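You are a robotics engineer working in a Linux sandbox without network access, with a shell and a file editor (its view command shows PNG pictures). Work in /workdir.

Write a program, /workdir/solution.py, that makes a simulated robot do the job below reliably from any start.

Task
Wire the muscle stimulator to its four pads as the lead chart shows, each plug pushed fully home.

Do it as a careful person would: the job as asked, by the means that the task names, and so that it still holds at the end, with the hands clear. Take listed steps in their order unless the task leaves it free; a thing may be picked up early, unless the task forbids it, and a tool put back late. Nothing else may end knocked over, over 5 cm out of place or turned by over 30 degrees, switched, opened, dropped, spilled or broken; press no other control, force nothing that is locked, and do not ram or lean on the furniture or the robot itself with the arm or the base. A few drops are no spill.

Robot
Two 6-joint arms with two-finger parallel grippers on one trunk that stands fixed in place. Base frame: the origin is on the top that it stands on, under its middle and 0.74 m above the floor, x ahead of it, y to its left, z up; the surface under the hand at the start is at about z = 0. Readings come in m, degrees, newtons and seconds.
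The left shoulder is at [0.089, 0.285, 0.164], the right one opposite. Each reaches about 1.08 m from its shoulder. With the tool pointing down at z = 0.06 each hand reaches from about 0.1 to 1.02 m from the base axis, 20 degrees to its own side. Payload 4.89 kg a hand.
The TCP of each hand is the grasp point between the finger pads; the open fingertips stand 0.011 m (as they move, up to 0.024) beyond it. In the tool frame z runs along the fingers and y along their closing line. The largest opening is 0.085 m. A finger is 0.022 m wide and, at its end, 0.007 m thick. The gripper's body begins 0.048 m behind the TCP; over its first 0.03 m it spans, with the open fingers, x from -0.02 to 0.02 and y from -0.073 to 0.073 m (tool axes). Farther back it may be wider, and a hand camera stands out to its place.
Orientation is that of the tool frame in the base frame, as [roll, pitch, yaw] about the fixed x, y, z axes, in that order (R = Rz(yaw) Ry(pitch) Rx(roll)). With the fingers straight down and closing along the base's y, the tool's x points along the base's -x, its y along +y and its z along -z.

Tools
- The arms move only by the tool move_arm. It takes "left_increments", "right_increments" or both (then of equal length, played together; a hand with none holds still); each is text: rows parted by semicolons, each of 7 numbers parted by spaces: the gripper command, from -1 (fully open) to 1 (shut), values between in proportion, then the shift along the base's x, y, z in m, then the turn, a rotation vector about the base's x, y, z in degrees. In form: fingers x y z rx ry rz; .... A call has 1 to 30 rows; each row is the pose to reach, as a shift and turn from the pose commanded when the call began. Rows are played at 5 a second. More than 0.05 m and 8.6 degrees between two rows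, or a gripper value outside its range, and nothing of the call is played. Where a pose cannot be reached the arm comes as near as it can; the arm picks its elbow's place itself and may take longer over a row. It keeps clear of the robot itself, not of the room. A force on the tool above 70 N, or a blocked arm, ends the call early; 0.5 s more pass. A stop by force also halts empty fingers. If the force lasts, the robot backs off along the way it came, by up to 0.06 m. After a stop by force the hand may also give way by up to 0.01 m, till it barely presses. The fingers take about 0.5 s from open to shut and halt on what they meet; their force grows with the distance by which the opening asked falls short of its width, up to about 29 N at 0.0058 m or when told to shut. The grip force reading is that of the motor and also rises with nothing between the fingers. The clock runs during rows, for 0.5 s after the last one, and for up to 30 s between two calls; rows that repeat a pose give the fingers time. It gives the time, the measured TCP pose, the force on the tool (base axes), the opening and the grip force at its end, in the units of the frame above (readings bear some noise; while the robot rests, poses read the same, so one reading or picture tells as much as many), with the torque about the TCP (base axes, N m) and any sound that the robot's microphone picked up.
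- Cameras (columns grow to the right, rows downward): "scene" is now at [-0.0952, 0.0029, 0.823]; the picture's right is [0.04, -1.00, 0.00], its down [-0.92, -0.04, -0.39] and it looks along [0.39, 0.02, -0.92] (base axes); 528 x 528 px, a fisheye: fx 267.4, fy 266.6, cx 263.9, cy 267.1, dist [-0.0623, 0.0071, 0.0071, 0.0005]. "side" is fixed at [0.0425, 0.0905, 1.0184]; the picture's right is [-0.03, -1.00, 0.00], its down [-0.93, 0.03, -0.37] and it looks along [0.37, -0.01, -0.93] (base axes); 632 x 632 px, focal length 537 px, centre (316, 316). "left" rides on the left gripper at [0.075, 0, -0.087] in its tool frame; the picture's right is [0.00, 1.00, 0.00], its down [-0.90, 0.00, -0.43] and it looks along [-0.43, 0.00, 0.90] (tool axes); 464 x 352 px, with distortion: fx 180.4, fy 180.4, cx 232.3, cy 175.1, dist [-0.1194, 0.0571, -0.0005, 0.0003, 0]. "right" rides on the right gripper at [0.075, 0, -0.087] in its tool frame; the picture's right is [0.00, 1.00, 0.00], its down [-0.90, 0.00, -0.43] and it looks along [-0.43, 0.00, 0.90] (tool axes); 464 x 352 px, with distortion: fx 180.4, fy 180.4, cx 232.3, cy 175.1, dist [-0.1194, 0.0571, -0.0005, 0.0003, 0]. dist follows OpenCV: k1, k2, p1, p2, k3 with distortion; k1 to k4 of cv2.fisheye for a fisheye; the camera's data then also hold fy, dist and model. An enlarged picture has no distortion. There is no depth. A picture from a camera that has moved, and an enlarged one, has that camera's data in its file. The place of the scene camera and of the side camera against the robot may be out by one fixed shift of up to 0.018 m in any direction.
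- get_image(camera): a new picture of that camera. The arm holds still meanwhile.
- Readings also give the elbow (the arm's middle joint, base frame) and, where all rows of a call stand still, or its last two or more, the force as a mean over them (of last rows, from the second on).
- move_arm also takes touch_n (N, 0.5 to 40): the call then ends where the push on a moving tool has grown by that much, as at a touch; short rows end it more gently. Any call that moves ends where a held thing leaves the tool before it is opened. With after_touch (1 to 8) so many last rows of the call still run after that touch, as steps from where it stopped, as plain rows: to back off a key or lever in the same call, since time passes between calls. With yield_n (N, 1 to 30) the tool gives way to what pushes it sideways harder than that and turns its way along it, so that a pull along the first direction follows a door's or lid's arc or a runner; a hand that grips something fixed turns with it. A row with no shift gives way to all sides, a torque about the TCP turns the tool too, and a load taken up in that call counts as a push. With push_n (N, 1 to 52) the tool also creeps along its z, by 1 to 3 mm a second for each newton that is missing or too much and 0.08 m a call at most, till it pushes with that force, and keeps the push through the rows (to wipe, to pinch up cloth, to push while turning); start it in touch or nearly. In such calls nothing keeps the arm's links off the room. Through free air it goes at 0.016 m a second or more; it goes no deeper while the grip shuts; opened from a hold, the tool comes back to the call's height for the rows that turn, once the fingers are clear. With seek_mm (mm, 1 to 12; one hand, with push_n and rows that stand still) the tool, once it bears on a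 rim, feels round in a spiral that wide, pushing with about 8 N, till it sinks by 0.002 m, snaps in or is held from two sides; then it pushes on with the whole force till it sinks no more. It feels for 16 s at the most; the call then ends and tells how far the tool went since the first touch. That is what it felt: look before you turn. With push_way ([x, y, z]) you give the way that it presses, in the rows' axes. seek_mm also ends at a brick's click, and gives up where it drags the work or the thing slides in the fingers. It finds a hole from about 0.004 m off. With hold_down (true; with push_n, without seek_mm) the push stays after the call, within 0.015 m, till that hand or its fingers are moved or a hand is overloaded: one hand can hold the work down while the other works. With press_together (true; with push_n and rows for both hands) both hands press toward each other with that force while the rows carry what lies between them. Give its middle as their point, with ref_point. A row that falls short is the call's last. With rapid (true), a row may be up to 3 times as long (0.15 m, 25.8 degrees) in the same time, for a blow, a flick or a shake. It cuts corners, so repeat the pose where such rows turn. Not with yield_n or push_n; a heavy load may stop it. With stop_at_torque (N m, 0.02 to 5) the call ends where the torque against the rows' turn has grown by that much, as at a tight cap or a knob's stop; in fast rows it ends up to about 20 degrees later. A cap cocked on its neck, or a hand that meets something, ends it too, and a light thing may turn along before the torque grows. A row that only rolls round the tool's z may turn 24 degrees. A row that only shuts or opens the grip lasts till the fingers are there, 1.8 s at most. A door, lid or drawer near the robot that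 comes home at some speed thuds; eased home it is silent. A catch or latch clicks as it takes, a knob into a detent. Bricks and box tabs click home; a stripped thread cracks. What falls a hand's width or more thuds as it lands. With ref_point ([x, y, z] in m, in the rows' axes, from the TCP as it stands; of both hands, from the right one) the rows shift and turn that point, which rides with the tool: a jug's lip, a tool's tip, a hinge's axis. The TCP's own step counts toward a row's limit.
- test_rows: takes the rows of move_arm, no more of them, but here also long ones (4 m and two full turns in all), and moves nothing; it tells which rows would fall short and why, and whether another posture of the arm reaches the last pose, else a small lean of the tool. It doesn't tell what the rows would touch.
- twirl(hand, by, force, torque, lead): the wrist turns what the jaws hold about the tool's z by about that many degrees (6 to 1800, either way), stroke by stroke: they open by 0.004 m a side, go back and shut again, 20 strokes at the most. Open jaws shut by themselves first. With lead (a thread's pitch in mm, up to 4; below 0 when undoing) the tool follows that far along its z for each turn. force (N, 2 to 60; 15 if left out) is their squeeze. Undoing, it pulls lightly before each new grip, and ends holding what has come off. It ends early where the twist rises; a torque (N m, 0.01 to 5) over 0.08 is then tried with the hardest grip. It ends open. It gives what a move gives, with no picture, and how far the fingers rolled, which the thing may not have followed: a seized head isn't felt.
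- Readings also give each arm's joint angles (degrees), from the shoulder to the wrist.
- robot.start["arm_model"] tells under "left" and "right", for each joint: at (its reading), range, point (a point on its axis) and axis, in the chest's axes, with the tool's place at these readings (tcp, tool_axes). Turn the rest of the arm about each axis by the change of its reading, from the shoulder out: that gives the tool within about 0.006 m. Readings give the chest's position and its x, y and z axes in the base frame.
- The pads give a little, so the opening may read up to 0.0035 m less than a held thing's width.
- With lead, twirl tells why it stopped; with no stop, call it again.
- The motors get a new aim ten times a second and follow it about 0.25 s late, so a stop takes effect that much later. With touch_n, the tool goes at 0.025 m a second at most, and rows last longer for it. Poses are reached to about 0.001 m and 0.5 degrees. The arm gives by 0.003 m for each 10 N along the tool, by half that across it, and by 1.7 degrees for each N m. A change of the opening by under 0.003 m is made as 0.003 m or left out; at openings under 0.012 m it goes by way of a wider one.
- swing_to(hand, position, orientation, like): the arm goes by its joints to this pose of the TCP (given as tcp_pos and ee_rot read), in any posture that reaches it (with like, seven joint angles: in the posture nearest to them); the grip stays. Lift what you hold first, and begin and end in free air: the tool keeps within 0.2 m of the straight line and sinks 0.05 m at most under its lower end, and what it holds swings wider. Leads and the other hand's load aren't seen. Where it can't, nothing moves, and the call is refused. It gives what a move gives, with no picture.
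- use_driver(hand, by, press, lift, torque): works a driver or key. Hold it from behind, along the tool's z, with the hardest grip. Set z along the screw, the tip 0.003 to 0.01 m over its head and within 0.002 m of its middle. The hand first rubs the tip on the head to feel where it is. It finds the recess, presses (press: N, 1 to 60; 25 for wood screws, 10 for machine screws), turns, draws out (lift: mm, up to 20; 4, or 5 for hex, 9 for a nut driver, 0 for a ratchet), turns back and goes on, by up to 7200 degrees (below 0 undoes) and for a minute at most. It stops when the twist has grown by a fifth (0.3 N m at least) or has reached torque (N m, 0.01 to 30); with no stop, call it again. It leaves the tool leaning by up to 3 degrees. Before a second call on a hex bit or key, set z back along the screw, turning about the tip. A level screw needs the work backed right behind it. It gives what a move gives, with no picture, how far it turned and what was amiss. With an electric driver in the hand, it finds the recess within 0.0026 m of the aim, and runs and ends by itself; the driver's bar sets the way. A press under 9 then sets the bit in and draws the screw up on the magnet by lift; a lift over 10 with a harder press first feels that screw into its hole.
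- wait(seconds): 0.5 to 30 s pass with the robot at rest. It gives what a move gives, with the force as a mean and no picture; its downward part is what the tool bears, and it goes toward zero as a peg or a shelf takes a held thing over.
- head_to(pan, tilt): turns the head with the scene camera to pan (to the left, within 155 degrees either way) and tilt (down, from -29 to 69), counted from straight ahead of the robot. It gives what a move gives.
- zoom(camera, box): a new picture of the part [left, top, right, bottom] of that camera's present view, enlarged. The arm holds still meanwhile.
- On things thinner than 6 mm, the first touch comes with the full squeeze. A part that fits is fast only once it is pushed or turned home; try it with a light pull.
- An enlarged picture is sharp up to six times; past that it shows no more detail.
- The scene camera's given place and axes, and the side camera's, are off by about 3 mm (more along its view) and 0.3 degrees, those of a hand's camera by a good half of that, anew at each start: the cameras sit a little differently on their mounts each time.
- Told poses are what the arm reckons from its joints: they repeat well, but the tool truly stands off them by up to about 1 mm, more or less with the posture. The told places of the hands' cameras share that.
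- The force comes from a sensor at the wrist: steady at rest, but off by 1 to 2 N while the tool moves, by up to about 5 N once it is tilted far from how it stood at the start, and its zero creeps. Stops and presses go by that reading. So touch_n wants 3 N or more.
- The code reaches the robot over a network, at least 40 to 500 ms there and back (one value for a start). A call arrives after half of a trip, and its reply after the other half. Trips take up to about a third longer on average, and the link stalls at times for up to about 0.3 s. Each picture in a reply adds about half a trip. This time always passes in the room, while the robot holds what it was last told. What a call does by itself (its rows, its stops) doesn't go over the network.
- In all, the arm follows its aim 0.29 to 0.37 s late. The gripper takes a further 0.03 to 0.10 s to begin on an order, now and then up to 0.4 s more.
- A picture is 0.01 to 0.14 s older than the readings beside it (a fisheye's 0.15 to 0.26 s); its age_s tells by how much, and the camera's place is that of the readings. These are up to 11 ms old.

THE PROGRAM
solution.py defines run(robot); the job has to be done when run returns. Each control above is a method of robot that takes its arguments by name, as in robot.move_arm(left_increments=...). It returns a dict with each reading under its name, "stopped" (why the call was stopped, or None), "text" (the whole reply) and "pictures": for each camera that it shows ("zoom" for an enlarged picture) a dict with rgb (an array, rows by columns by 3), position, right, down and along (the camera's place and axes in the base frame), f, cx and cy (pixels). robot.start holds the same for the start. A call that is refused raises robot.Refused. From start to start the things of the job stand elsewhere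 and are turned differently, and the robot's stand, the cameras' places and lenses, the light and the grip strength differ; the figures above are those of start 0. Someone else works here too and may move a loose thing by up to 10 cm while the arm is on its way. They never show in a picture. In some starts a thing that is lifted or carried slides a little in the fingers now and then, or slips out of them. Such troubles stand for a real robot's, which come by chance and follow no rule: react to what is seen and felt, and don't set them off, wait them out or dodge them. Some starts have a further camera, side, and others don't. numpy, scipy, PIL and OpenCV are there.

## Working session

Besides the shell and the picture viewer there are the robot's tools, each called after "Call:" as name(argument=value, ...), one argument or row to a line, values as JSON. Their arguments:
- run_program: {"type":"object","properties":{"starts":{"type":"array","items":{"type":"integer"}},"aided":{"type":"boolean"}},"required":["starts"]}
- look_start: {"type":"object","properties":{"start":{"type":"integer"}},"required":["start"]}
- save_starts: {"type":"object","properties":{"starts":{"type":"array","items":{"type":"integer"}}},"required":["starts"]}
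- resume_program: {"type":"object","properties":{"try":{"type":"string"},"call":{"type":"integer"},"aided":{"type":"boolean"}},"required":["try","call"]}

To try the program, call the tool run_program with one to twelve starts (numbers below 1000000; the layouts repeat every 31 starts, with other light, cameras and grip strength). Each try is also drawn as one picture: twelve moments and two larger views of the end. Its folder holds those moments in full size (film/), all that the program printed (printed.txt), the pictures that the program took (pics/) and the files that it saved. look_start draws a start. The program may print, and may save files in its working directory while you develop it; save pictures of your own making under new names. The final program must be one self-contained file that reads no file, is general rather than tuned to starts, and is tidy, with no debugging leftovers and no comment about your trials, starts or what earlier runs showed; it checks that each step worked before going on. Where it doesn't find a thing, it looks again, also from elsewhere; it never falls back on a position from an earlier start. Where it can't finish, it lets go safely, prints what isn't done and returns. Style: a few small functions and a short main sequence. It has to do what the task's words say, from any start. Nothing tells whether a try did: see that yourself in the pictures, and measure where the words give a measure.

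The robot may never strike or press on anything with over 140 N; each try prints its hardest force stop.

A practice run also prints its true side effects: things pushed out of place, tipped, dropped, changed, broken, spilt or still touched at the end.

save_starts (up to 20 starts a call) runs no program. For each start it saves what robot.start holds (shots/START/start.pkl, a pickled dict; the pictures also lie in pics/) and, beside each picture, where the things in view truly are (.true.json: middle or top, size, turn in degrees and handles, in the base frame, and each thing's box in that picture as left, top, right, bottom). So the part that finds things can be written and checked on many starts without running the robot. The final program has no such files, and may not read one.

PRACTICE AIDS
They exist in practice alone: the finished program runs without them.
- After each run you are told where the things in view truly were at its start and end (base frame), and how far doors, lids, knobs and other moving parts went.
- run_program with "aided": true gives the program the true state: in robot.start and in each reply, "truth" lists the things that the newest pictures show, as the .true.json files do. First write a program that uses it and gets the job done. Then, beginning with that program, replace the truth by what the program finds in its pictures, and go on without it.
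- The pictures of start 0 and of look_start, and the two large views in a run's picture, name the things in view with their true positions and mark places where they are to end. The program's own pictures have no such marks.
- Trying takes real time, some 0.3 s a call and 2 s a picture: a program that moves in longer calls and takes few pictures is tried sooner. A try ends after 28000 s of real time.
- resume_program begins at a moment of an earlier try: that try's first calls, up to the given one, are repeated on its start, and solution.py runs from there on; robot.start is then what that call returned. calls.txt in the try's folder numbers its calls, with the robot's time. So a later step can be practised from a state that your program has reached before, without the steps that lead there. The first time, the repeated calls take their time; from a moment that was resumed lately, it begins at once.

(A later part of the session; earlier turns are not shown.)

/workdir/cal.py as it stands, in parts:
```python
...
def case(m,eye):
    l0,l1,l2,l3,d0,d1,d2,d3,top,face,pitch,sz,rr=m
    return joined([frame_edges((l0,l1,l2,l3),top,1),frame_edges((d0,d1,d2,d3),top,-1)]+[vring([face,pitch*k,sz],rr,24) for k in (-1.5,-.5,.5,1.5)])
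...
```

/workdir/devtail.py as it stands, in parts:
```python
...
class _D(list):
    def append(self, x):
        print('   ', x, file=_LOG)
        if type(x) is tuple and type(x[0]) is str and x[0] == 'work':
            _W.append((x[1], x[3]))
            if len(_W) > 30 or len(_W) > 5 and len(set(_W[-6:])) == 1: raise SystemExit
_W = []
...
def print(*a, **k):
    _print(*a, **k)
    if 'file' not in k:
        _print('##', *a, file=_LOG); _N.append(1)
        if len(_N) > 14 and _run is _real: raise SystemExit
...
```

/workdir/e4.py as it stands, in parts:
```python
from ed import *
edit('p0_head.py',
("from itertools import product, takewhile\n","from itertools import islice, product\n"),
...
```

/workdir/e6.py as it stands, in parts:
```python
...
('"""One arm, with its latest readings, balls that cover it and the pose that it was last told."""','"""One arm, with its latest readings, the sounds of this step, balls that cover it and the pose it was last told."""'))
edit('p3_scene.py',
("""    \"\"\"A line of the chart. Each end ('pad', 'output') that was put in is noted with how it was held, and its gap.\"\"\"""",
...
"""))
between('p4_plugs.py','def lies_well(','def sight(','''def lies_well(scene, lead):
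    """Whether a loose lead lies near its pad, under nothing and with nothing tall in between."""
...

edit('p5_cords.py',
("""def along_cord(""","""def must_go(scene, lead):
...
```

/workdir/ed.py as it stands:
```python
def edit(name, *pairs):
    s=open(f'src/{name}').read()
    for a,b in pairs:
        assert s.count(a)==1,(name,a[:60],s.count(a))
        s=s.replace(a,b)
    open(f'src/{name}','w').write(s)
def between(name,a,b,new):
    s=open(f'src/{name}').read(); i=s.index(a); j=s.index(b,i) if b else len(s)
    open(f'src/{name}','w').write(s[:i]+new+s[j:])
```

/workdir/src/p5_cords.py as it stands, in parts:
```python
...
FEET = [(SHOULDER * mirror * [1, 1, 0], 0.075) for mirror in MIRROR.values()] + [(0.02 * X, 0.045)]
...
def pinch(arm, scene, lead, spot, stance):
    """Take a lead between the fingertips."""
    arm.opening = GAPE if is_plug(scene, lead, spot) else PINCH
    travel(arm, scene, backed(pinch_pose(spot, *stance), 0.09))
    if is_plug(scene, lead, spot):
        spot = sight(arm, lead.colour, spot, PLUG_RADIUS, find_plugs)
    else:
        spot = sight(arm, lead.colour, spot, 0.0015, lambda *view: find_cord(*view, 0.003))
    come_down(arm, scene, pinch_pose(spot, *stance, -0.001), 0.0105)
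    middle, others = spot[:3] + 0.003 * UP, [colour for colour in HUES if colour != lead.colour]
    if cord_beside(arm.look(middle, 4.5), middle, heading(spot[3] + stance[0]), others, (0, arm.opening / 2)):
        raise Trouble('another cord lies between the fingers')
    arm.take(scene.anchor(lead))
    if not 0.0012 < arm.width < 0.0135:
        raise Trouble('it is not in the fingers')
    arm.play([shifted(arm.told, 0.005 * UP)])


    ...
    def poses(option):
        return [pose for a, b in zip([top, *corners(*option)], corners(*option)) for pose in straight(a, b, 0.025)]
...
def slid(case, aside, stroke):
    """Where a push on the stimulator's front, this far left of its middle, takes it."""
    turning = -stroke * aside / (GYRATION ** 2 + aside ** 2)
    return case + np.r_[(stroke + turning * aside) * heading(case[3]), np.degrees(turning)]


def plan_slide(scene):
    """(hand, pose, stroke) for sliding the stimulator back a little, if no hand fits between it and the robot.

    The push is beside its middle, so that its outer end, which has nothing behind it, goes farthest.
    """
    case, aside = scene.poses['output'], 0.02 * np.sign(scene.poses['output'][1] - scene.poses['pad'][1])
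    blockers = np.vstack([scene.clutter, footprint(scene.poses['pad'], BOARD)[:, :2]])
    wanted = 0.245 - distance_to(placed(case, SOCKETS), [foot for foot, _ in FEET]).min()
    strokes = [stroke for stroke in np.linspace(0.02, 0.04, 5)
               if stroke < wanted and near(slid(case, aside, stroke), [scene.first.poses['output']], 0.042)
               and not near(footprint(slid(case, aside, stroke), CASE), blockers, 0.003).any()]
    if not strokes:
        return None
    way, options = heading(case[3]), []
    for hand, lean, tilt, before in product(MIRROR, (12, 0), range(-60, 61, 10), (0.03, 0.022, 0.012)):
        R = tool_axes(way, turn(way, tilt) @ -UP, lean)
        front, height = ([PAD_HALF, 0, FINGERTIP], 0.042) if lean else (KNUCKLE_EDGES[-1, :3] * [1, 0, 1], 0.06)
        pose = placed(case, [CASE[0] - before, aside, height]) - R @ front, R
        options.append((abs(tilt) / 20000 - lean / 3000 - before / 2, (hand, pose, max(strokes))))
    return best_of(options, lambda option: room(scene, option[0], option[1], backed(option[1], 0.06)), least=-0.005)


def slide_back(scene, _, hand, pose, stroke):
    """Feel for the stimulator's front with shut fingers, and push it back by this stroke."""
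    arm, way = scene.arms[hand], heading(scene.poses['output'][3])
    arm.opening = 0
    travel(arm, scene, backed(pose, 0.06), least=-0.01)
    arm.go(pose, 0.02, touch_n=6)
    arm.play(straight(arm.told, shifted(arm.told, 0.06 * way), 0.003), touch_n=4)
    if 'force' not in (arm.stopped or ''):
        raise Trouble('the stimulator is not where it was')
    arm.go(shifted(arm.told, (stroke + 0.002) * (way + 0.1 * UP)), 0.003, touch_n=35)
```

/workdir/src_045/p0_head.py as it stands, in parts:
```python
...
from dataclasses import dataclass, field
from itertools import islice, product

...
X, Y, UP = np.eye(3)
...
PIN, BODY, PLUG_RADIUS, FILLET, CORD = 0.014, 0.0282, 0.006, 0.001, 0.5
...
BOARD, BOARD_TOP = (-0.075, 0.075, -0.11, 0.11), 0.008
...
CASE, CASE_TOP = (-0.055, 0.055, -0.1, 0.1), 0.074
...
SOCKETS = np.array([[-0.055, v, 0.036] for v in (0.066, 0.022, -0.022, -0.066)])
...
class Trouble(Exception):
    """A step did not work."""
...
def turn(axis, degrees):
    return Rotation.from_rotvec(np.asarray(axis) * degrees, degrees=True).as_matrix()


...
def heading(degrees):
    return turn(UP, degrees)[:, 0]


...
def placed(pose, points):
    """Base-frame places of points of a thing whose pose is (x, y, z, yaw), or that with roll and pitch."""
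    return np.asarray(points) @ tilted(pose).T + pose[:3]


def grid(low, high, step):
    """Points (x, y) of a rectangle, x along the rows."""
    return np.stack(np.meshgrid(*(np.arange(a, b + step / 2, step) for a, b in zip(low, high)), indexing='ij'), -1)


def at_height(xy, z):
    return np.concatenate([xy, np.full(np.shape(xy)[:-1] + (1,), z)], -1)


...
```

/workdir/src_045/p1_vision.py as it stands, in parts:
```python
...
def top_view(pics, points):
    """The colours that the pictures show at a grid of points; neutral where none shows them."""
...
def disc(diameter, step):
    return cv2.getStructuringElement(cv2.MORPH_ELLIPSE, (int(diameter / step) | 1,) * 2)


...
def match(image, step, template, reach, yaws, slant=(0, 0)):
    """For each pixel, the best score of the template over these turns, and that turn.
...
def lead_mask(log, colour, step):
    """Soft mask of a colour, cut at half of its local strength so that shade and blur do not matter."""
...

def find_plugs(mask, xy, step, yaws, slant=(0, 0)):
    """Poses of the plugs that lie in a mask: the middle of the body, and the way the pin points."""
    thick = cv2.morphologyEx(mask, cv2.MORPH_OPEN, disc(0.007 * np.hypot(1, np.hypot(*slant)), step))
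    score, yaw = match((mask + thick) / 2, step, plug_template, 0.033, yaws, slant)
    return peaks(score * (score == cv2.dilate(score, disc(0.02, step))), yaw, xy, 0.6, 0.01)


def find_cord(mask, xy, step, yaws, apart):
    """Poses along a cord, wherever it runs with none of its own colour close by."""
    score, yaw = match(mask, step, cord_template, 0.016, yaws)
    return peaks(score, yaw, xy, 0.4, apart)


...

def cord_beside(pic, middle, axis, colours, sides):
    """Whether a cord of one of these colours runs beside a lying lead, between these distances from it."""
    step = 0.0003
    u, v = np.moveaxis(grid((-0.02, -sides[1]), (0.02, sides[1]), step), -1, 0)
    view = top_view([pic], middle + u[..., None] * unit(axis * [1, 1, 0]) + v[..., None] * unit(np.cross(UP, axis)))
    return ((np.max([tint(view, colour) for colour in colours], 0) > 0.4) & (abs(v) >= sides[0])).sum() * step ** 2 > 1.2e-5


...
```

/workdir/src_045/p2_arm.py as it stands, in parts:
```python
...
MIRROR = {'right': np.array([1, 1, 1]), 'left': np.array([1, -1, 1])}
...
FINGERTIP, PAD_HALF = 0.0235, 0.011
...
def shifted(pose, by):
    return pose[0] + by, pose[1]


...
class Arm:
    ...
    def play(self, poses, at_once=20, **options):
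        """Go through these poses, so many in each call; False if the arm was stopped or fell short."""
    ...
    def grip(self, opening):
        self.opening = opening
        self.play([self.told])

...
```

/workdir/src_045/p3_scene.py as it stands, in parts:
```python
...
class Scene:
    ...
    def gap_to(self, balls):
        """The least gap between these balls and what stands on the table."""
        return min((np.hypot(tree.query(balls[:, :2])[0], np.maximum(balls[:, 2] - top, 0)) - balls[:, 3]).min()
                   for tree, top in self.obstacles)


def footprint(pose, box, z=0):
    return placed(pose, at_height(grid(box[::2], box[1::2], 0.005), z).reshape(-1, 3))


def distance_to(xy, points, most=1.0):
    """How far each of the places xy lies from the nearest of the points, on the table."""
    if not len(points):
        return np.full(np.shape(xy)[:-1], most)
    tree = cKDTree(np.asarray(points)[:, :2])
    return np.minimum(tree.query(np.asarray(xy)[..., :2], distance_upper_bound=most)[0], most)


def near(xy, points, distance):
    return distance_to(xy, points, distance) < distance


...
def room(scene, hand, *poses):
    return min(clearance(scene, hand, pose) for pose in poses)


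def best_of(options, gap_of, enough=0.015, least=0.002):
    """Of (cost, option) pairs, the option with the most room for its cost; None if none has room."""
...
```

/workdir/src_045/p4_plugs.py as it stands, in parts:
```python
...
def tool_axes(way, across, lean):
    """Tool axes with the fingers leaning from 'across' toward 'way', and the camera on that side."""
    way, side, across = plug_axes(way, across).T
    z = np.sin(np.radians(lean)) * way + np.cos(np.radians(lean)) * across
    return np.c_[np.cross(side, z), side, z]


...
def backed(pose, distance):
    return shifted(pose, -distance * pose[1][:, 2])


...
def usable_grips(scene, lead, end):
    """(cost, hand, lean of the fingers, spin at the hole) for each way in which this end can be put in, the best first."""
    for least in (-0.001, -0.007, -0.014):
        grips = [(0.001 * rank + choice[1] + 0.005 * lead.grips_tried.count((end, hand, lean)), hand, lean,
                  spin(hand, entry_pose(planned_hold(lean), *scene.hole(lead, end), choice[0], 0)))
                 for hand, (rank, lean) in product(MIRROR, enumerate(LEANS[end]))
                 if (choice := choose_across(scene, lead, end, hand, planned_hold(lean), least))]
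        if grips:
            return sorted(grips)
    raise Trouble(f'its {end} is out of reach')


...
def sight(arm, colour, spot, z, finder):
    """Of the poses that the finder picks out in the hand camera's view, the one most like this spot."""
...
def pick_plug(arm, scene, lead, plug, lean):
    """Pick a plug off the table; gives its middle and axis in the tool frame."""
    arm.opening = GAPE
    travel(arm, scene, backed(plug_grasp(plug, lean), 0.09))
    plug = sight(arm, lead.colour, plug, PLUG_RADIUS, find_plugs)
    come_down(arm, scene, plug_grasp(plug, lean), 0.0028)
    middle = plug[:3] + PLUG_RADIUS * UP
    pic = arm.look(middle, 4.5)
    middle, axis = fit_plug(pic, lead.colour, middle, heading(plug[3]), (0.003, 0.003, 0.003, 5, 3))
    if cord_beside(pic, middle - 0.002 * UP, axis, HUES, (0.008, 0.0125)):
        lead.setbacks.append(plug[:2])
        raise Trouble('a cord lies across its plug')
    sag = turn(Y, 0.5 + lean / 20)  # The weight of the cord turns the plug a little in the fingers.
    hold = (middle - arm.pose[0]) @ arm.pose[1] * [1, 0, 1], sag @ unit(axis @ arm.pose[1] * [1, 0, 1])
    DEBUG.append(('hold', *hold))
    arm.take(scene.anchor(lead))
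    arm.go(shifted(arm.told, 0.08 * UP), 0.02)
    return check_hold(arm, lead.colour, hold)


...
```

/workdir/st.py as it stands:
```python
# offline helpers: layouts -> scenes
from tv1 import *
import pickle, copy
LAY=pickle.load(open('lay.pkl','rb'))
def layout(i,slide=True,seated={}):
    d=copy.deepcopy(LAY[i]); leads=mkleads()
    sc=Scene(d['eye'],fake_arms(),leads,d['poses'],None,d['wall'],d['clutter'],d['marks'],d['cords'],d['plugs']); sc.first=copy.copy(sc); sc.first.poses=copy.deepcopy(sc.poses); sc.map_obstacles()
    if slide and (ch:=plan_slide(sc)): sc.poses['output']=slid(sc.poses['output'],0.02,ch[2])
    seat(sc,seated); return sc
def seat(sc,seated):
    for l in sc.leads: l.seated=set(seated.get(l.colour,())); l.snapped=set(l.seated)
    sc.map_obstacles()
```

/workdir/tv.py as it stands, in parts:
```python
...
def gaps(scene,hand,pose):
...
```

View /workdir/v/m.png

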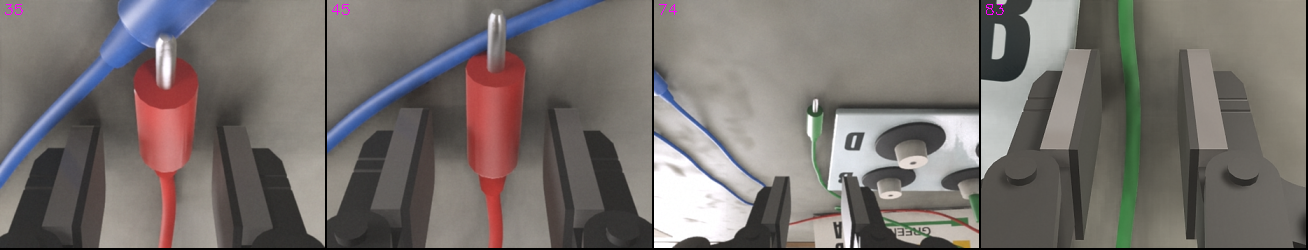

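```bash
cd /workdir && grep -n "def plug_template" -A14 src/p1_vision.py; grep -n "^def match" -A22 src/p1_vision.py; cat > q.py <<'EOF'
from st import *
for i in (20,5,14,11,19,6):
    sc=layout(i,False); case=sc.poses['output']; way=heading(case[3])
    for hand,lean in product(MIRROR,(12,7,0)):
        row=[]
        for v in (0.02,0.04,0.06,0.08):
            best=(-9,)
            for tilt in range(-70,71,10):
                R=tool_axes(way,turn(way,tilt)@-UP,lean); pose=placed(case,[CASE[0]-0.016,v,0.042])-R@[PAD_HALF,0,FINGERTIP],R
                best=max(best,(room(sc,hand,pose,backed(pose,0.06)),tilt))
            row.append(f'v{v}: {best[0]*1e3:.0f}@{best[1]}')
        print(i,hand,lean,' '.join(row))
z=Z('045_start82',74); pic=z['pic']; spot=np.array([0.1905,0.085,0,180.]); step=0.001; xy=grid(spot[:2]-0.06,spot[:2]+0.06,step)
view=top_view([pic],at_height(xy,0.006)); m=lead_mask(view,'green',step); slant=(spot[:2]-pic['position'][:2])/pic['position'][2]; print(slant)
for s in ((0,0),slant):
    thick = cv2.morphologyEx(m, cv2.MORPH_OPEN, disc(0.007 * np.hypot(1, np.hypot(*s)), step))
    score, yaw = match((m + thick) / 2, step, plug_template, 0.033, 180+np.arange(-45,46,3), s); print(score.max(),find_plugs(m,xy,step,180+np.arange(-45,46,3),s))
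EOF
python q.py
```

```text
58:def plug_template(u, v):
59-    half = BODY / 2
60-    return balanced((inside(u, v, (-half, half, -0.005, 0.005)), 0.8),
61-                    (inside(u, v, (-half - 0.016, -half, -0.002, 0.002)), 0.2),
62-                    (inside(u, abs(v), (-half, half, 0.007, 0.011)), -0.5),
63-                    (inside(u, abs(v), (-half - 0.01, -half - 0.001, 0.0045, 0.008)), -0.25),
64-                    (inside(u, v, (half + 0.001, half + 0.009, -0.006, 0.006)), -0.5))
65-
66-
67-def cord_template(u, v):
68-    return balanced((inside(u, v, (-0.01, 0.01, -0.0014, 0.0014)), 1),
69-                    (inside(u, abs(v), (-0.012, 0.012, 0.004, 0.009)), -2.5))
70-
71-
72-def board_template(u, v):
85:def match(image, step, template, reach, yaws, slant=(0, 0)):
86-    """For each pixel, the best score of the template over these turns, and that turn.
87-
88-    A round thing looks wider from the side; slant is how far the line of sight runs for each metre that it falls.
89-    """
90-    offsets, scores = grid([-round(reach / step) * step] * 2, [round(reach / step) * step] * 2, step), []
91-    for yaw in yaws:
92-        along, across = turn(UP, yaw)[:2, :2].T
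93-        kernel = template(offsets @ along, offsets @ across / np.hypot(1, across @ slant))
94-        scores.append(cv2.filter2D(np.float32(image), -1, np.float32(kernel), borderType=cv2.BORDER_CONSTANT))
95-    return np.max(scores, 0), np.asarray(yaws)[np.argmax(scores, 0)]
96-
97-
98-def peaks(score, yaw, xy, least, apart):
99-    """Poses (x, y, 0, yaw) at the score's peaks, the best first."""
100-    score, found = score.copy(), []
101-    while score.max() > least:
102-        best = np.unravel_index(score.argmax(), score.shape)
103-        found.append(np.array([*xy[best], 0, yaw[best]]))
104-        score[np.linalg.norm(xy - xy[best], axis=-1) < apart] = 0
105-    return found
106-
107-
20 right 12 v0.02: -24@60 v0.04: -44@40 v0.06: -67@50 v0.08: -84@50
20 right 7 v0.02: -8@60 v0.04: -14@60 v0.06: -25@50 v0.08: -29@50
20 right 0 v0.02: 3@50 v0.04: 0@60 v0.06: -3@60 v0.08: -9@60
20 left 12 v0.02: -107@70 v0.04: -70@-70 v0.06: 4@-70 v0.08: 17@-70
20 left 7 v0.02: -14@70 v0.04: -13@-70 v0.06: 13@-70 v0.08: 17@-60
20 left 0 v0.02: -16@70 v0.04: 10@-70 v0.06: 15@-60 v0.08: 15@-50
5 right 12 v0.02: -2@60 v0.04: -9@60 v0.06: -14@60 v0.08: -18@60
5 right 7 v0.02: 6@50 v0.04: 3@60 v0.06: -1@60 v0.08: -5@60
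5 right 0 v0.02: 9@40 v0.04: 8@50 v0.06: 0@60 v0.08: -10@30
5 left 12 v0.02: -10@70 v0.04: -11@70 v0.06: -80@-70 v0.08: 3@-70
5 left 7 v0.02: 8@60 v0.04: -13@70 v0.06: -13@70 v0.08: 7@-70
5 left 0 v0.02: 8@50 v0.04: 0@60 v0.06: 11@-70 v0.08: 15@-60
14 right 12 v0.02: -1@60 v0.04: -6@60 v0.06: -13@60 v0.08: -17@60
14 right 7 v0.02: 5@50 v0.04: 3@60 v0.06: 0@60 v0.08: -5@60
14 right 0 v0.02: 9@40 v0.04: 8@50 v0.06: 8@50 v0.08: 5@50
14 left 12 v0.02: 3@-70 v0.04: 17@-70 v0.06: 17@-60 v0.08: 17@-50
14 left 7 v0.02: 15@-70 v0.04: 17@-60 v0.06: 17@-60 v0.08: 17@-60
14 left 0 v0.02: 9@-50 v0.04: 11@-40 v0.06: 15@-50 v0.08: 16@-30
11 right 12 v0.02: 1@50 v0.04: -2@60 v0.06: -6@60 v0.08: -11@60
11 right 7 v0.02: 12@50 v0.04: 8@50 v0.06: 4@60 v0.08: 2@60
11 right 0 v0.02: 11@30 v0.04: 9@40 v0.06: 9@40 v0.08: 8@50
11 left 12 v0.02: -10@70 v0.04: -16@70 v0.06: 10@-70 v0.08: 13@-60
11 left 7 v0.02: 8@60 v0.04: 8@-70 v0.06: 17@-70 v0.08: 17@-60
11 left 0 v0.02: 8@50 v0.04: 11@-60 v0.06: 15@-50 v0.08: 16@-40
19 right 12 v0.02: 4@40 v0.04: -2@40 v0.06: -10@40 v0.08: -16@50
19 right 7 v0.02: 13@50 v0.04: 7@40 v0.06: 3@60 v0.08: -3@60
19 right 0 v0.02: 12@20 v0.04: 11@30 v0.06: 9@40 v0.08: 8@50
19 left 12 v0.02: 10@60 v0.04: 10@60 v0.06: -11@70 v0.08: -25@70
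19 left 7 v0.02: 17@50 v0.04: 8@60 v0.06: 7@60 v0.08: -13@70
19 left 0 v0.02: 9@40 v0.04: 8@50 v0.06: 8@50 v0.08: 0@60
6 right 12 v0.02: -52@50 v0.04: -65@60 v0.06: -97@60 v0.08: -122@60
6 right 7 v0.02: -32@60 v0.04: -34@60 v0.06: -38@60 v0.08: -41@70
6 right 0 v0.02: -14@60 v0.04: -17@60 v0.06: -20@60 v0.08: -24@60
6 left 12 v0.02: 17@-50 v0.04: 17@-50 v0.06: 17@-30 v0.08: 17@-30
6 left 7 v0.02: 17@-50 v0.04: 17@-60 v0.06: 17@-30 v0.08: 17@-30
6 left 0 v0.02: 11@-30 v0.04: 12@-20 v0.06: 15@-50 v0.08: 16@-30
[ 1.3 -0. ]
0.48923057 []
0.3351679 []
```

```bash
cd /workdir && cat > q.py <<'EOF'
from ed import *
between('p5_cords.py','def plan_slide','def slide_back','''def plan_slide(scene):
    """(hand, pose, stroke) for sliding the stimulator back a little, if no hand fits between it and the robot.

    The push is beside its middle, so that its outer end, which has nothing behind it, goes farthest.
    """
    case, options = scene.poses['output'], []
    way, blockers = heading(case[3]), np.vstack([scene.clutter, footprint(scene.poses['pad'], BOARD)[:, :2]])
    wanted = 0.245 - distance_to(placed(case, SOCKETS), [foot for foot, _ in FEET]).min()
    for aside in np.array([0.02, 0.04, 0.055]) * np.sign(case[1] - scene.poses['pad'][1]):
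        ends = {stroke: slid(case, aside, stroke) for stroke in np.linspace(0.02, 0.05, 7) if stroke < wanted}
        strokes = [stroke for stroke, end in ends.items() if near(end, [scene.first.poses['output']], 0.04)
                   and not near(footprint(end, CASE), blockers, 0.003).any()]
        for stroke, hand, lean, tilt, before in product(strokes[-1:], MIRROR, (12, 7), range(-70, 71, 10), (0.03, 0.016)):
            R = tool_axes(way, turn(way, tilt) @ -UP, lean)
            pose = placed(case, [CASE[0] - before, aside, 0.042]) - R @ [PAD_HALF, 0, FINGERTIP], R
            cost = abs(tilt) / 20000 + abs(abs(aside) - 0.035) / 5 - lean / 3000 - (before + stroke) / 3
            options.append((cost, (hand, pose, stroke)))
    return best_of(options, lambda option: room(scene, option[0], option[1], backed(option[1], 0.06)), least=-0.005)


''')
edit('p3_scene.py',
("""        return min((np.hypot(tree.query(balls[:, :2])[0], np.maximum(balls[:, 2] - top, 0)) - balls[:, 3]).min()
                   for tree, top in self.obstacles)
""","""        gaps = []
        for tree, top in self.obstacles:
            beside, above = tree.query(balls[:, :2])[0], balls[:, 2] - top
            gaps.append(np.where(beside < 0.0036, above, np.hypot(beside, np.maximum(above, 0))) - balls[:, 3])
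        return np.min(gaps)
"""))
edit('p1_vision.py',
("def find_plugs(mask, xy, step, yaws, slant=(0, 0)):","def find_plugs(mask, xy, step, yaws, slant=(0, 0), least=0.6):"),
("yaw, xy, 0.6, 0.01)","yaw, xy, least, 0.01)"),
("grid((-0.02, -sides[1]), (0.02, sides[1]), step)","grid((-0.02, -sides[1]), (ahead, sides[1]), step)"),
("def cord_beside(pic, middle, axis, colours, sides):","def cord_beside(pic, middle, axis, colours, sides, ahead):"),
("runs beside a lying lead, between these distances from it.","runs beside a lying lead, between these distances and up to so far ahead."))
edit('p5_cords.py',
("others, (0, arm.opening / 2)):","others, (0, arm.opening / 2), 0.018):"),
("spot = sight(arm, lead.colour, spot, PLUG_RADIUS, find_plugs)","spot = sight(arm, lead.colour, spot, PLUG_RADIUS, partial(find_plugs, least=0.45))"),
("lambda *view: find_cord(*view, 0.003))","partial(find_cord, apart=0.003))"))
edit('p0_head.py',("from itertools","from functools import partial\nfrom itertools"))
edit('p4_plugs.py',
("HUES, (0.008, 0.0125)):","HUES, (0.008, 0.0125), 0.009):"),
("""    sag = turn(Y""","""    if abs(ahead := (middle - plug[:3]) @ heading(plug[3])) > 0.0012:
        arm.play([shifted(arm.told, ahead * heading(plug[3]))])
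    sag = turn(Y"""))
EOF
python q.py; cat > q.py <<'EOF'
from st import *
for i in sorted(LAY):
    sc=layout(i,False); t0=time.time(); ch=plan_slide(sc)
    if ch:
        c=sc.poses['output']; v=(ch[1][0]+ch[1][1]@[PAD_HALF,0,FINGERTIP]-c[:3])@turn(UP,c[3])
        print(i,c.round(3).tolist(),ch[0],(v*1e3).round(),Rotation.from_matrix(ch[1][1]).as_euler('xyz',degrees=True).round(),round(ch[2],3),round(room(sc,ch[0],ch[1]),4),slid(c,v[1],ch[2]).round(3).tolist(),round(time.time()-t0,1))
EOF
python q.py; sed -i "s/slid(sc.poses\['output'\],0.02,ch\[2\])/slid(sc.poses['output'],((ch[1][0]+ch[1][1]@[PAD_HALF,0,FINGERTIP]-sc.poses['output'][:3])@turn(UP,sc.poses['output'][3]))[1],ch[2])/" st.py; python st1.py 20 14 5 6 19
```

```text
5 [0.312, 0.4, 0.0, 3.0] left [-85.  20.  42.] [-120.   -3.   -3.] 0.04 0.0076 [0.349, 0.402, 0.0, -4.608] 0.3
6 [0.302, 0.492, 0.0, -3.0] left [-85.  40.  42.] [139.  -9.   5.] 0.05 0.0161 [0.341, 0.49, 0.0, -18.86] 0.1
7 [0.338, 0.396, 0.0, 0.0] left [-71.  55.  42.] [110.  -2.   7.] 0.02 0.0166 [0.351, 0.396, 0.0, -7.286] 0.3
11 [0.336, 0.396, 0.0, 0.0] left [-71.  55.  42.] [110.  -2.   7.] 0.02 0.0166 [0.349, 0.396, 0.0, -7.286] 0.3
14 [0.334, 0.442, 0.0, 3.0] left [-85.  40.  42.] [110.  -2.  10.] 0.02 0.0186 [0.35, 0.443, 0.0, -3.344] 0.1
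19 [0.306, 0.352, 0.0, 0.0] left [-85.  40.  42.] [-119.   -6.  -10.] 0.05 0.0095 [0.345, 0.352, 0.0, -15.86] 0.2
20 [0.286, 0.446, 0.0, 6.0] left [-85.  55.  42.] [110.  -2.  13.] 0.05 0.0047 [0.318, 0.449, 0.0, -12.215] 0.2
layout 20 [0.25, 0.21, 0.0] [0.318, 0.449, -12.215]
   1 l7:1 l16:3 l-5:4 l-12:6 l-20:7 | l7:1 l16:3 l-5:4 l-12:6 l-20:7
   2 l7:6 l-5:9 l-20:9 l-12:9 | l-5:9 l-20:9 l-12:9
   3 l-20:9 | l-20:9
   4 l-12:11 r-20:11 l-20:13 r-12:13 | l-12:11 r-20:11 l-20:13
layout 14 [0.27, 0.2, 3.0] [0.35, 0.443, -3.344]
   1 l7:2 l-5:4 l16:6 l-12:6 l-20:7 | l7:2 l-5:5 l16:6 l-12:7 l-20:7
   2 l-5:7 l-12:8 l-20:9 l7:13 r-20:13 | l-5:7 l-12:8 l-20:9 r-20:13
   3 l-12:8 l-20:10 r-12:10 r-20:12 | l-12:8 l-20:10 r-12:10 r-20:12
   4 r-12:7 r-5:7 r-20:10 r7:15 | r-12:7 r-5:7 r-20:10
layout 5 [0.23, 0.16, 6.0] [0.349, 0.402, -4.608]
   1 l-5:4 l7:6 l-12:6 l-20:7 | l-5:4 l7:6 l-12:6 l-20:7
   2 l-12:8 l-20:9 r-20:12 | l-12:8 l-20:9 r-20:12
   3 l-12:8 r7:8 l7:9 r-5:9 l-20:9 r-12:10 r-20:10 | l-12:8 r-5:9 l-20:9 r7:10 r-12:10 r-20:10
   4 l7:4 r-5:4 r7:5 r-12:6 l16:7 r-20:8 l-5:10 r16:11 l-20:13 | l7:4 r-5:4 r7:5 r-12:6 l16:7 r-20:8 l-5:10 r16:11 l-20:13
layout 6 [0.25, 0.26, 3.0] [0.341, 0.49, -18.86]
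   1 l7:0 l16:1 l-5:4 l-12:6 l-20:7 | l7:0 l16:1 l-5:4 l-12:6 l-20:7
   2 l7:0 l16:2 l-5:5 l-12:8 l-20:9 | l7:0 l16:2 l-5:5 l-12:8 l-20:9
   3 l7:2 l16:5 l-5:7 l-12:8 l-20:9 | l7:7 l-5:7 l-12:8 l-20:9
   4 l-12:12 l-20:13 l7:15 | l-12:12 l-20:13
layout 19 [0.23, 0.1, -9.0] [0.345, 0.352, -15.86]
   1 l7:4 l-5:4 l-12:6 l-20:7 r-5:11 l16:15 | l7:4 l-5:4 l-12:6 l-20:7 r-5:11 l16:15
   2 l-12:8 r-12:8 r-5:8 l-5:9 l-20:9 r-20:9 | l-12:8 r-12:8 r-5:8 l-5:9 l-20:9 r-20:9
   3 r7:6 r-5:6 l-12:8 r-12:8 l-5:8 l-20:9 r-20:9 l7:14 | r-5:6 r7:7 l-12:8 r-12:8 l-5:8 l-20:9 r-20:9
   4 r7:2 l7:4 l-5:4 r-5:4 l-12:6 r-12:6 l-20:7 r-20:7 r16:8 l16:9 | r7:2 l7:4 l-5:4 r-5:4 l-12:6 r-12:6 l-20:7 r-20:7 r16:8 l16:9
```

```bash
cd /workdir && cat > q.py <<'EOF'
from ed import *
edit('p5_cords.py',
("for stroke in np.linspace(0.02, 0.05, 7) if stroke < wanted}","for stroke in np.linspace(0.02, 0.06, 9) if wanted > max(stroke, 0.024)}"),
("[scene.first.poses['output']], 0.04)","[scene.first.poses['output']], 0.043)"))
EOF
python q.py; cat > q.py <<'EOF'
from st import *
for i in sorted(LAY):
    sc=layout(i,False); t0=time.time(); ch=plan_slide(sc)
    if ch:
        c=sc.poses['output']; v=(ch[1][0]+ch[1][1]@[PAD_HALF,0,FINGERTIP]-c[:3])@turn(UP,c[3])
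        print(i,c.round(3).tolist(),ch[0],(v*1e3).round(),Rotation.from_matrix(ch[1][1]).as_euler('xyz',degrees=True).round(),round(ch[2],3),round(room(sc,ch[0],ch[1]),4),slid(c,v[1],ch[2]).round(3).tolist(),round(time.time()-t0,1))
EOF
python q.py; python st1.py 20; sed -i 's/len(_W) > 30/len(_W) > 36/' devtail.py; ./build.sh
```

```text
5 [0.312, 0.4, 0.0, 3.0] left [-85.  20.  42.] [-120.   -3.   -3.] 0.045 0.0076 [0.354, 0.402, 0.0, -5.559] 0.3
6 [0.302, 0.492, 0.0, -3.0] left [-85.  40.  42.] [139.  -9.   5.] 0.055 0.0161 [0.345, 0.49, 0.0, -20.446] 0.1
14 [0.334, 0.442, 0.0, 3.0] left [-85.  40.  42.] [110.  -2.  10.] 0.02 0.0186 [0.35, 0.443, 0.0, -3.344] 0.1
19 [0.306, 0.352, 0.0, 0.0] left [-85.  20.  42.] [-130.   -4.   -5.] 0.045 0.0179 [0.348, 0.352, 0.0, -8.559] 0.2
20 [0.286, 0.446, 0.0, 6.0] left [-85.  55.  42.] [110.  -2.  13.] 0.06 0.0047 [0.325, 0.45, 0.0, -15.859] 0.3
layout 20 [0.25, 0.21, 0.0] [0.325, 0.45, -15.859]
   1 l7:0 l16:2 l-5:4 l-12:6 l-20:7 | l7:0 l16:2 l-5:4 l-12:6 l-20:7
   2 l7:3 l16:7 l-5:7 l-20:9 l-12:9 | l-5:7 l-20:9 l-12:9 l7:10
   3 l-20:9 | l-20:9
   4 l-20:10 r-20:10 r-12:14 l-12:16 | l-20:10 r-20:10 l-12:16
```

```bash
cd /workdir && cat > q.py <<'EOF'
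from ed import *
edit('p4_plugs.py',
("""        if grips:
            return sorted(grips)
    raise Trouble(f'its {end} is out of reach')
""","""        if any(lead.grips_tried.count((end, *grip[1:3])) < 2 for grip in grips):
            break
    if not grips:
        raise Trouble(f'its {end} is out of reach')
    return sorted(grips)
"""))
EOF
python q.py; ./build.sh; rm -rf src_046; cp -r src src_046
```

```text
(no output)
```

Call:
run_program(
  starts=[113,76,32,35,40,41],
  aided=true,
)

```text
start 113: the program ran to its end; ended at 1765 s after 709 calls; force stops 1, the hardest at 70 N; side effects: none; picture: runs/046_start113/film.png
truly, at the start (base frame, m): red lead middle [0.214, 0.085, 0.006]; red plug middle [0.081, 0.15, 0.006], turned -108.0 degrees; red plug middle [0.067, 0.106, 0.006], turned -108.0 degrees; blue lead middle [0.287, -0.014, 0.002]; blue plug middle [0.138, -0.02, 0.006], turned -79.0 degrees; blue plug middle [0.147, -0.065, 0.006], turned -79.0 degrees; yellow lead middle [0.218, 0.663, 0.002]; yellow plug middle [0.088, 0.613, 0.006], turned -76.0 degrees; yellow plug middle [0.099, 0.568, 0.006], turned -76.0 degrees; green lead middle [0.42, 0.653, 0.002]; green plug middle [0.271, 0.664, 0.006], turned -86.0 degrees; green plug middle [0.275, 0.619, 0.006], turned -86.0 degrees; lead chart middle [0.473, 0.238, 0.089], turned -78.0 degrees; clear tube middle [0.295, -0.175, 0.064], turned 180.0 degrees; pad board middle [0.253, 0.209, 0.014], turned -90.0 degrees; clear tube middle [0.295, -0.235, 0.064], turned 180.0 degrees
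truly, at the end (base frame, m): red lead middle [0.23, 0.385, 0.048]; red plug middle [0.254, 0.505, 0.036], turned -80.0 degrees; red plug middle [0.216, 0.255, 0.04], turned 137.0 degrees; blue lead middle [0.246, 0.311, 0.045]; blue plug middle [0.29, 0.164, 0.04], turned 92.0 degrees; blue plug middle [0.261, 0.462, 0.036], turned -86.0 degrees; yellow lead middle [0.182, 0.286, 0.029]; yellow plug middle [0.216, 0.165, 0.04], turned 87.0 degrees; yellow plug middle [0.269, 0.419, 0.036], turned -80.0 degrees; green lead middle [0.272, 0.227, 0.051]; green plug middle [0.277, 0.375, 0.036], turned 101.0 degrees; green plug middle [0.29, 0.254, 0.04], turned 158.0 degrees
red lead: the right arm did not get there: stopped in row 17 (right hand): the force on the tool passed its limit at 70 N (the readings are from after the stop); the commanded pose is now the measured one
blue lead: the right arm did not get there: stopped in row 3 (right hand): the arm was blocked (forearm on something outside); the commanded pose is now the measured one
blue lead: the right arm did not get there: None
blue lead: there is no room to put its plug in
blue lead: there is no room to put its plug in

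start 76: the program ran to its end; ended at 1408 s after 636 calls; force stops 0; side effects: none; picture: runs/046_start76/film.png
truly, at the start (base frame, m): red lead middle [0.239, 0.173, 0.013]; red plug middle [0.121, 0.124, 0.006], turned -58.0 degrees; red plug middle [0.146, 0.085, 0.006], turned -58.0 degrees; blue lead middle [0.401, -0.006, 0.002]; blue plug middle [0.253, -0.025, 0.006], turned -74.0 degrees; blue plug middle [0.266, -0.069, 0.006], turned -74.0 degrees; yellow lead middle [0.278, 0.602, 0.002]; yellow plug middle [0.151, 0.68, 0.006], turned -113.0 degrees; yellow plug middle [0.133, 0.637, 0.006], turned -113.0 degrees; green lead middle [0.289, 0.464, 0.002]; green plug middle [0.185, 0.571, 0.006], turned -127.0 degrees; green plug middle [0.158, 0.535, 0.006], turned -127.0 degrees; clear tube middle [0.345, -0.175, 0.064], turned 180.0 degrees; lead chart middle [0.487, 0.278, 0.089], turned -83.0 degrees; clear tube middle [0.345, -0.235, 0.064], turned 180.0 degrees; muscle stimulator middle [0.332, 0.441, 0.038], turned -88.0 degrees
truly, at the end (base frame, m): red lead middle [0.259, 0.388, 0.047]; red plug middle [0.233, 0.239, 0.04], turned 76.0 degrees; red plug middle [0.293, 0.511, 0.036], turned -97.0 degrees; blue lead middle [0.264, 0.325, 0.037]; blue plug middle [0.238, 0.149, 0.04], turned -115.0 degrees; blue plug middle [0.284, 0.469, 0.036], turned 80.0 degrees; yellow lead middle [0.312, 0.341, 0.068]; yellow plug middle [0.277, 0.424, 0.035], turned 83.0 degrees; yellow plug middle [0.311, 0.153, 0.04], turned -80.0 degrees; green lead middle [0.328, 0.323, 0.068]; green plug middle [0.264, 0.384, 0.036], turned -104.0 degrees; green plug middle [0.307, 0.243, 0.04], turned 144.0 degrees
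green lead: something lies in the way of the fingers
green lead: something lies in the way of the fingers
green lead: there is no room to hold the stimulator
green lead: there is no room to move it
no lead can be worked on
green lead: there is no room to move it
no lead can be worked on
green lead: there is no room to move it
no lead can be worked on
green lead: there is no room to move it
no lead can be worked on
green lead: there is no room to move it
no lead can be worked on
green lead: there is no room to move it
no lead can be worked on

start 32: the program ran to its end; ended at 890 s after 437 calls; force stops 0; side effects: none; picture: runs/046_start32/film.png
truly, at the start (base frame, m): red lead middle [0.443, 0.006, 0.002]; red plug middle [0.294, 0.0, 0.006], turned -79.0 degrees; red plug middle [0.303, -0.045, 0.006], turned -79.0 degrees; blue lead middle [0.286, -0.086, 0.002]; blue plug middle [0.136, -0.079, 0.006], turned -84.0 degrees; blue plug middle [0.142, -0.125, 0.006], turned -84.0 degrees; yellow lead middle [0.248, 0.668, 0.002]; yellow plug middle [0.109, 0.613, 0.006], turned -60.0 degrees; yellow plug middle [0.133, 0.573, 0.006], turned -60.0 degrees; green lead middle [0.379, 0.563, 0.002]; green plug middle [0.238, 0.594, 0.006], turned -102.0 degrees; green plug middle [0.228, 0.55, 0.006], turned -102.0 degrees; pad board middle [0.329, 0.163, 0.014], turned -85.0 degrees; lead chart middle [0.548, 0.214, 0.089], turned -82.0 degrees; clear tube middle [0.345, -0.225, 0.064], turned 180.0 degrees; muscle stimulator middle [0.368, 0.42, 0.037], turned -80.0 degrees
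truly, at the end (base frame, m): red lead middle [0.311, 0.359, 0.068]; red plug middle [0.288, 0.204, 0.04], turned -54.0 degrees; red plug middle [0.291, 0.471, 0.036], turned -79.0 degrees; blue lead middle [0.263, 0.236, 0.027]; blue plug middle [0.37, 0.121, 0.04], turned -173.0 degrees; blue plug middle [0.299, 0.428, 0.036], turned -79.0 degrees; yellow lead middle [0.266, 0.261, 0.054]; yellow plug middle [0.296, 0.115, 0.04], turned 72.0 degrees; yellow plug middle [0.306, 0.384, 0.036], turned -80.0 degrees; green lead middle [0.375, 0.316, 0.072]; green plug middle [0.314, 0.341, 0.036], turned -80.0 degrees; green plug middle [0.362, 0.211, 0.04], turned -78.0 degrees

start 35: the program ran to its end; ended at 925 s after 429 calls; force stops 0; side effects: none; picture: runs/046_start35/film.png
truly, at the start (base frame, m): red lead middle [0.443, 0.045, 0.002]; red plug middle [0.308, 0.108, 0.006], turned -75.0 degrees; red plug middle [0.321, 0.064, 0.006], turned -74.0 degrees; blue lead middle [0.268, -0.032, 0.002]; blue plug middle [0.124, 0.005, 0.006], turned -96.0 degrees; blue plug middle [0.119, -0.041, 0.006], turned -96.0 degrees; yellow lead middle [0.252, 0.603, 0.002]; yellow plug middle [0.125, 0.641, 0.006], turned -122.0 degrees; yellow plug middle [0.101, 0.602, 0.006], turned -122.0 degrees; green lead middle [0.349, 0.539, 0.003]; green plug middle [0.247, 0.505, 0.006], turned -111.0 degrees; green plug middle [0.23, 0.463, 0.006], turned -111.0 degrees; lead chart middle [0.586, 0.17, 0.089], turned -94.0 degrees; clear tube middle [0.345, -0.225, 0.064], turned 180.0 degrees; pad board middle [0.179, 0.223, 0.014], turned -94.0 degrees; muscle stimulator middle [0.366, 0.417, 0.037], turned -80.0 degrees
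truly, at the end (base frame, m): red lead middle [0.132, 0.393, 0.022]; red plug middle [0.288, 0.467, 0.036], turned 101.0 degrees; red plug middle [0.145, 0.27, 0.04], turned 2.0 degrees; blue lead middle [0.279, 0.267, 0.041]; blue plug middle [0.213, 0.176, 0.04], turned 150.0 degrees; blue plug middle [0.296, 0.423, 0.036], turned -79.0 degrees; yellow lead middle [0.206, 0.273, 0.053]; yellow plug middle [0.304, 0.38, 0.036], turned 101.0 degrees; yellow plug middle [0.139, 0.18, 0.04], turned -84.0 degrees; green lead middle [0.245, 0.209, 0.022]; green plug middle [0.313, 0.337, 0.036], turned 101.0 degrees; green plug middle [0.219, 0.265, 0.04], turned 31.0 degrees
red lead: there is no room to take it
red lead: there is no room to take it
red lead: there is no room to take it
red lead: there is no room to take it

start 40: the program ran to its end; ended at 962 s after 432 calls; force stops 0; side effects: none; picture: runs/046_start40/film.png
truly, at the start (base frame, m): red lead middle [0.369, -0.166, 0.002]; red plug middle [0.222, -0.19, 0.006], turned -72.0 degrees; red plug middle [0.236, -0.233, 0.006], turned -72.0 degrees; blue lead middle [0.509, -0.287, 0.002]; blue plug middle [0.361, -0.322, 0.006], turned -55.0 degrees; blue plug middle [0.387, -0.359, 0.006], turned -55.0 degrees; yellow lead middle [0.479, 0.534, 0.002]; yellow plug middle [0.33, 0.535, 0.006], turned -82.0 degrees; yellow plug middle [0.337, 0.49, 0.006], turned -82.0 degrees; green lead middle [0.316, 0.348, 0.002]; green plug middle [0.169, 0.339, 0.006], turned -83.0 degrees; green plug middle [0.175, 0.294, 0.006], turned -83.0 degrees; lead chart middle [0.62, -0.047, 0.089], turned -88.0 degrees; muscle stimulator middle [0.353, 0.219, 0.037], turned -85.0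 degrees; pad board middle [0.265, -0.033, 0.014], turned -95.0 degrees
truly, at the end (base frame, m): red lead middle [0.176, 0.141, 0.03]; red plug middle [0.281, 0.276, 0.036], turned 96.0 degrees; red plug middle [0.232, 0.015, 0.04], turned 166.0 degrees; blue lead middle [0.29, 0.08, 0.074]; blue plug middle [0.297, -0.081, 0.04], turned -171.0 degrees; blue plug middle [0.285, 0.232, 0.036], turned -84.0 degrees; yellow lead middle [0.206, 0.012, 0.039]; yellow plug middle [0.289, 0.188, 0.036], turned -83.0 degrees; yellow plug middle [0.223, -0.074, 0.04], turned -76.0 degrees; green lead middle [0.215, 0.005, 0.036]; green plug middle [0.306, 0.008, 0.04], turned 123.0 degrees; green plug middle [0.293, 0.145, 0.036], turned 95.0 degrees

start 41: the program ran to its end; ended at 816 s after 412 calls; force stops 0; side effects: none; picture: runs/046_start41/film.png
truly, at the start (base frame, m): red lead middle [0.502, -0.214, 0.002]; red plug middle [0.353, -0.201, 0.006], turned -86.0 degrees; red plug middle [0.357, -0.247, 0.006], turned -86.0 degrees; blue lead middle [0.463, -0.289, 0.002]; blue plug middle [0.313, -0.283, 0.006], turned -84.0 degrees; blue plug middle [0.319, -0.328, 0.006], turned -84.0 degrees; yellow lead middle [0.398, 0.402, 0.002]; yellow plug middle [0.28, 0.493, 0.006], turned -119.0 degrees; yellow plug middle [0.257, 0.453, 0.006], turned -119.0 degrees; green lead middle [0.268, 0.283, 0.002]; green plug middle [0.12, 0.299, 0.006], turned -87.0 degrees; green plug middle [0.122, 0.252, 0.006], turned -87.0 degrees; lead chart middle [0.578, 0.022, 0.089], turned -72.0 degrees; muscle stimulator middle [0.371, 0.191, 0.038], turned -96.0 degrees; leaflet middle [0.881, -0.23, 0.133], turned 90.0 degrees
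truly, at the end (base frame, m): red lead middle [0.239, 0.137, 0.048]; red plug middle [0.171, 0.036, 0.04], turned 154.0 degrees; red plug middle [0.309, 0.261, 0.036], turned 85.0 degrees; blue lead middle [0.256, 0.064, 0.067]; blue plug middle [0.306, 0.217, 0.036], turned -95.0 degrees; blue plug middle [0.243, -0.056, 0.04], turned 41.0 degrees; yellow lead middle [0.162, 0.076, 0.032]; yellow plug middle [0.169, -0.054, 0.04], turned 179.0 degrees; yellow plug middle [0.301, 0.173, 0.036], turned 85.0 degrees; green lead middle [0.302, 0.137, 0.076]; green plug middle [0.245, 0.034, 0.04], turned 19.0 degrees; green plug middle [0.297, 0.129, 0.036], turned -95.0 degrees
```

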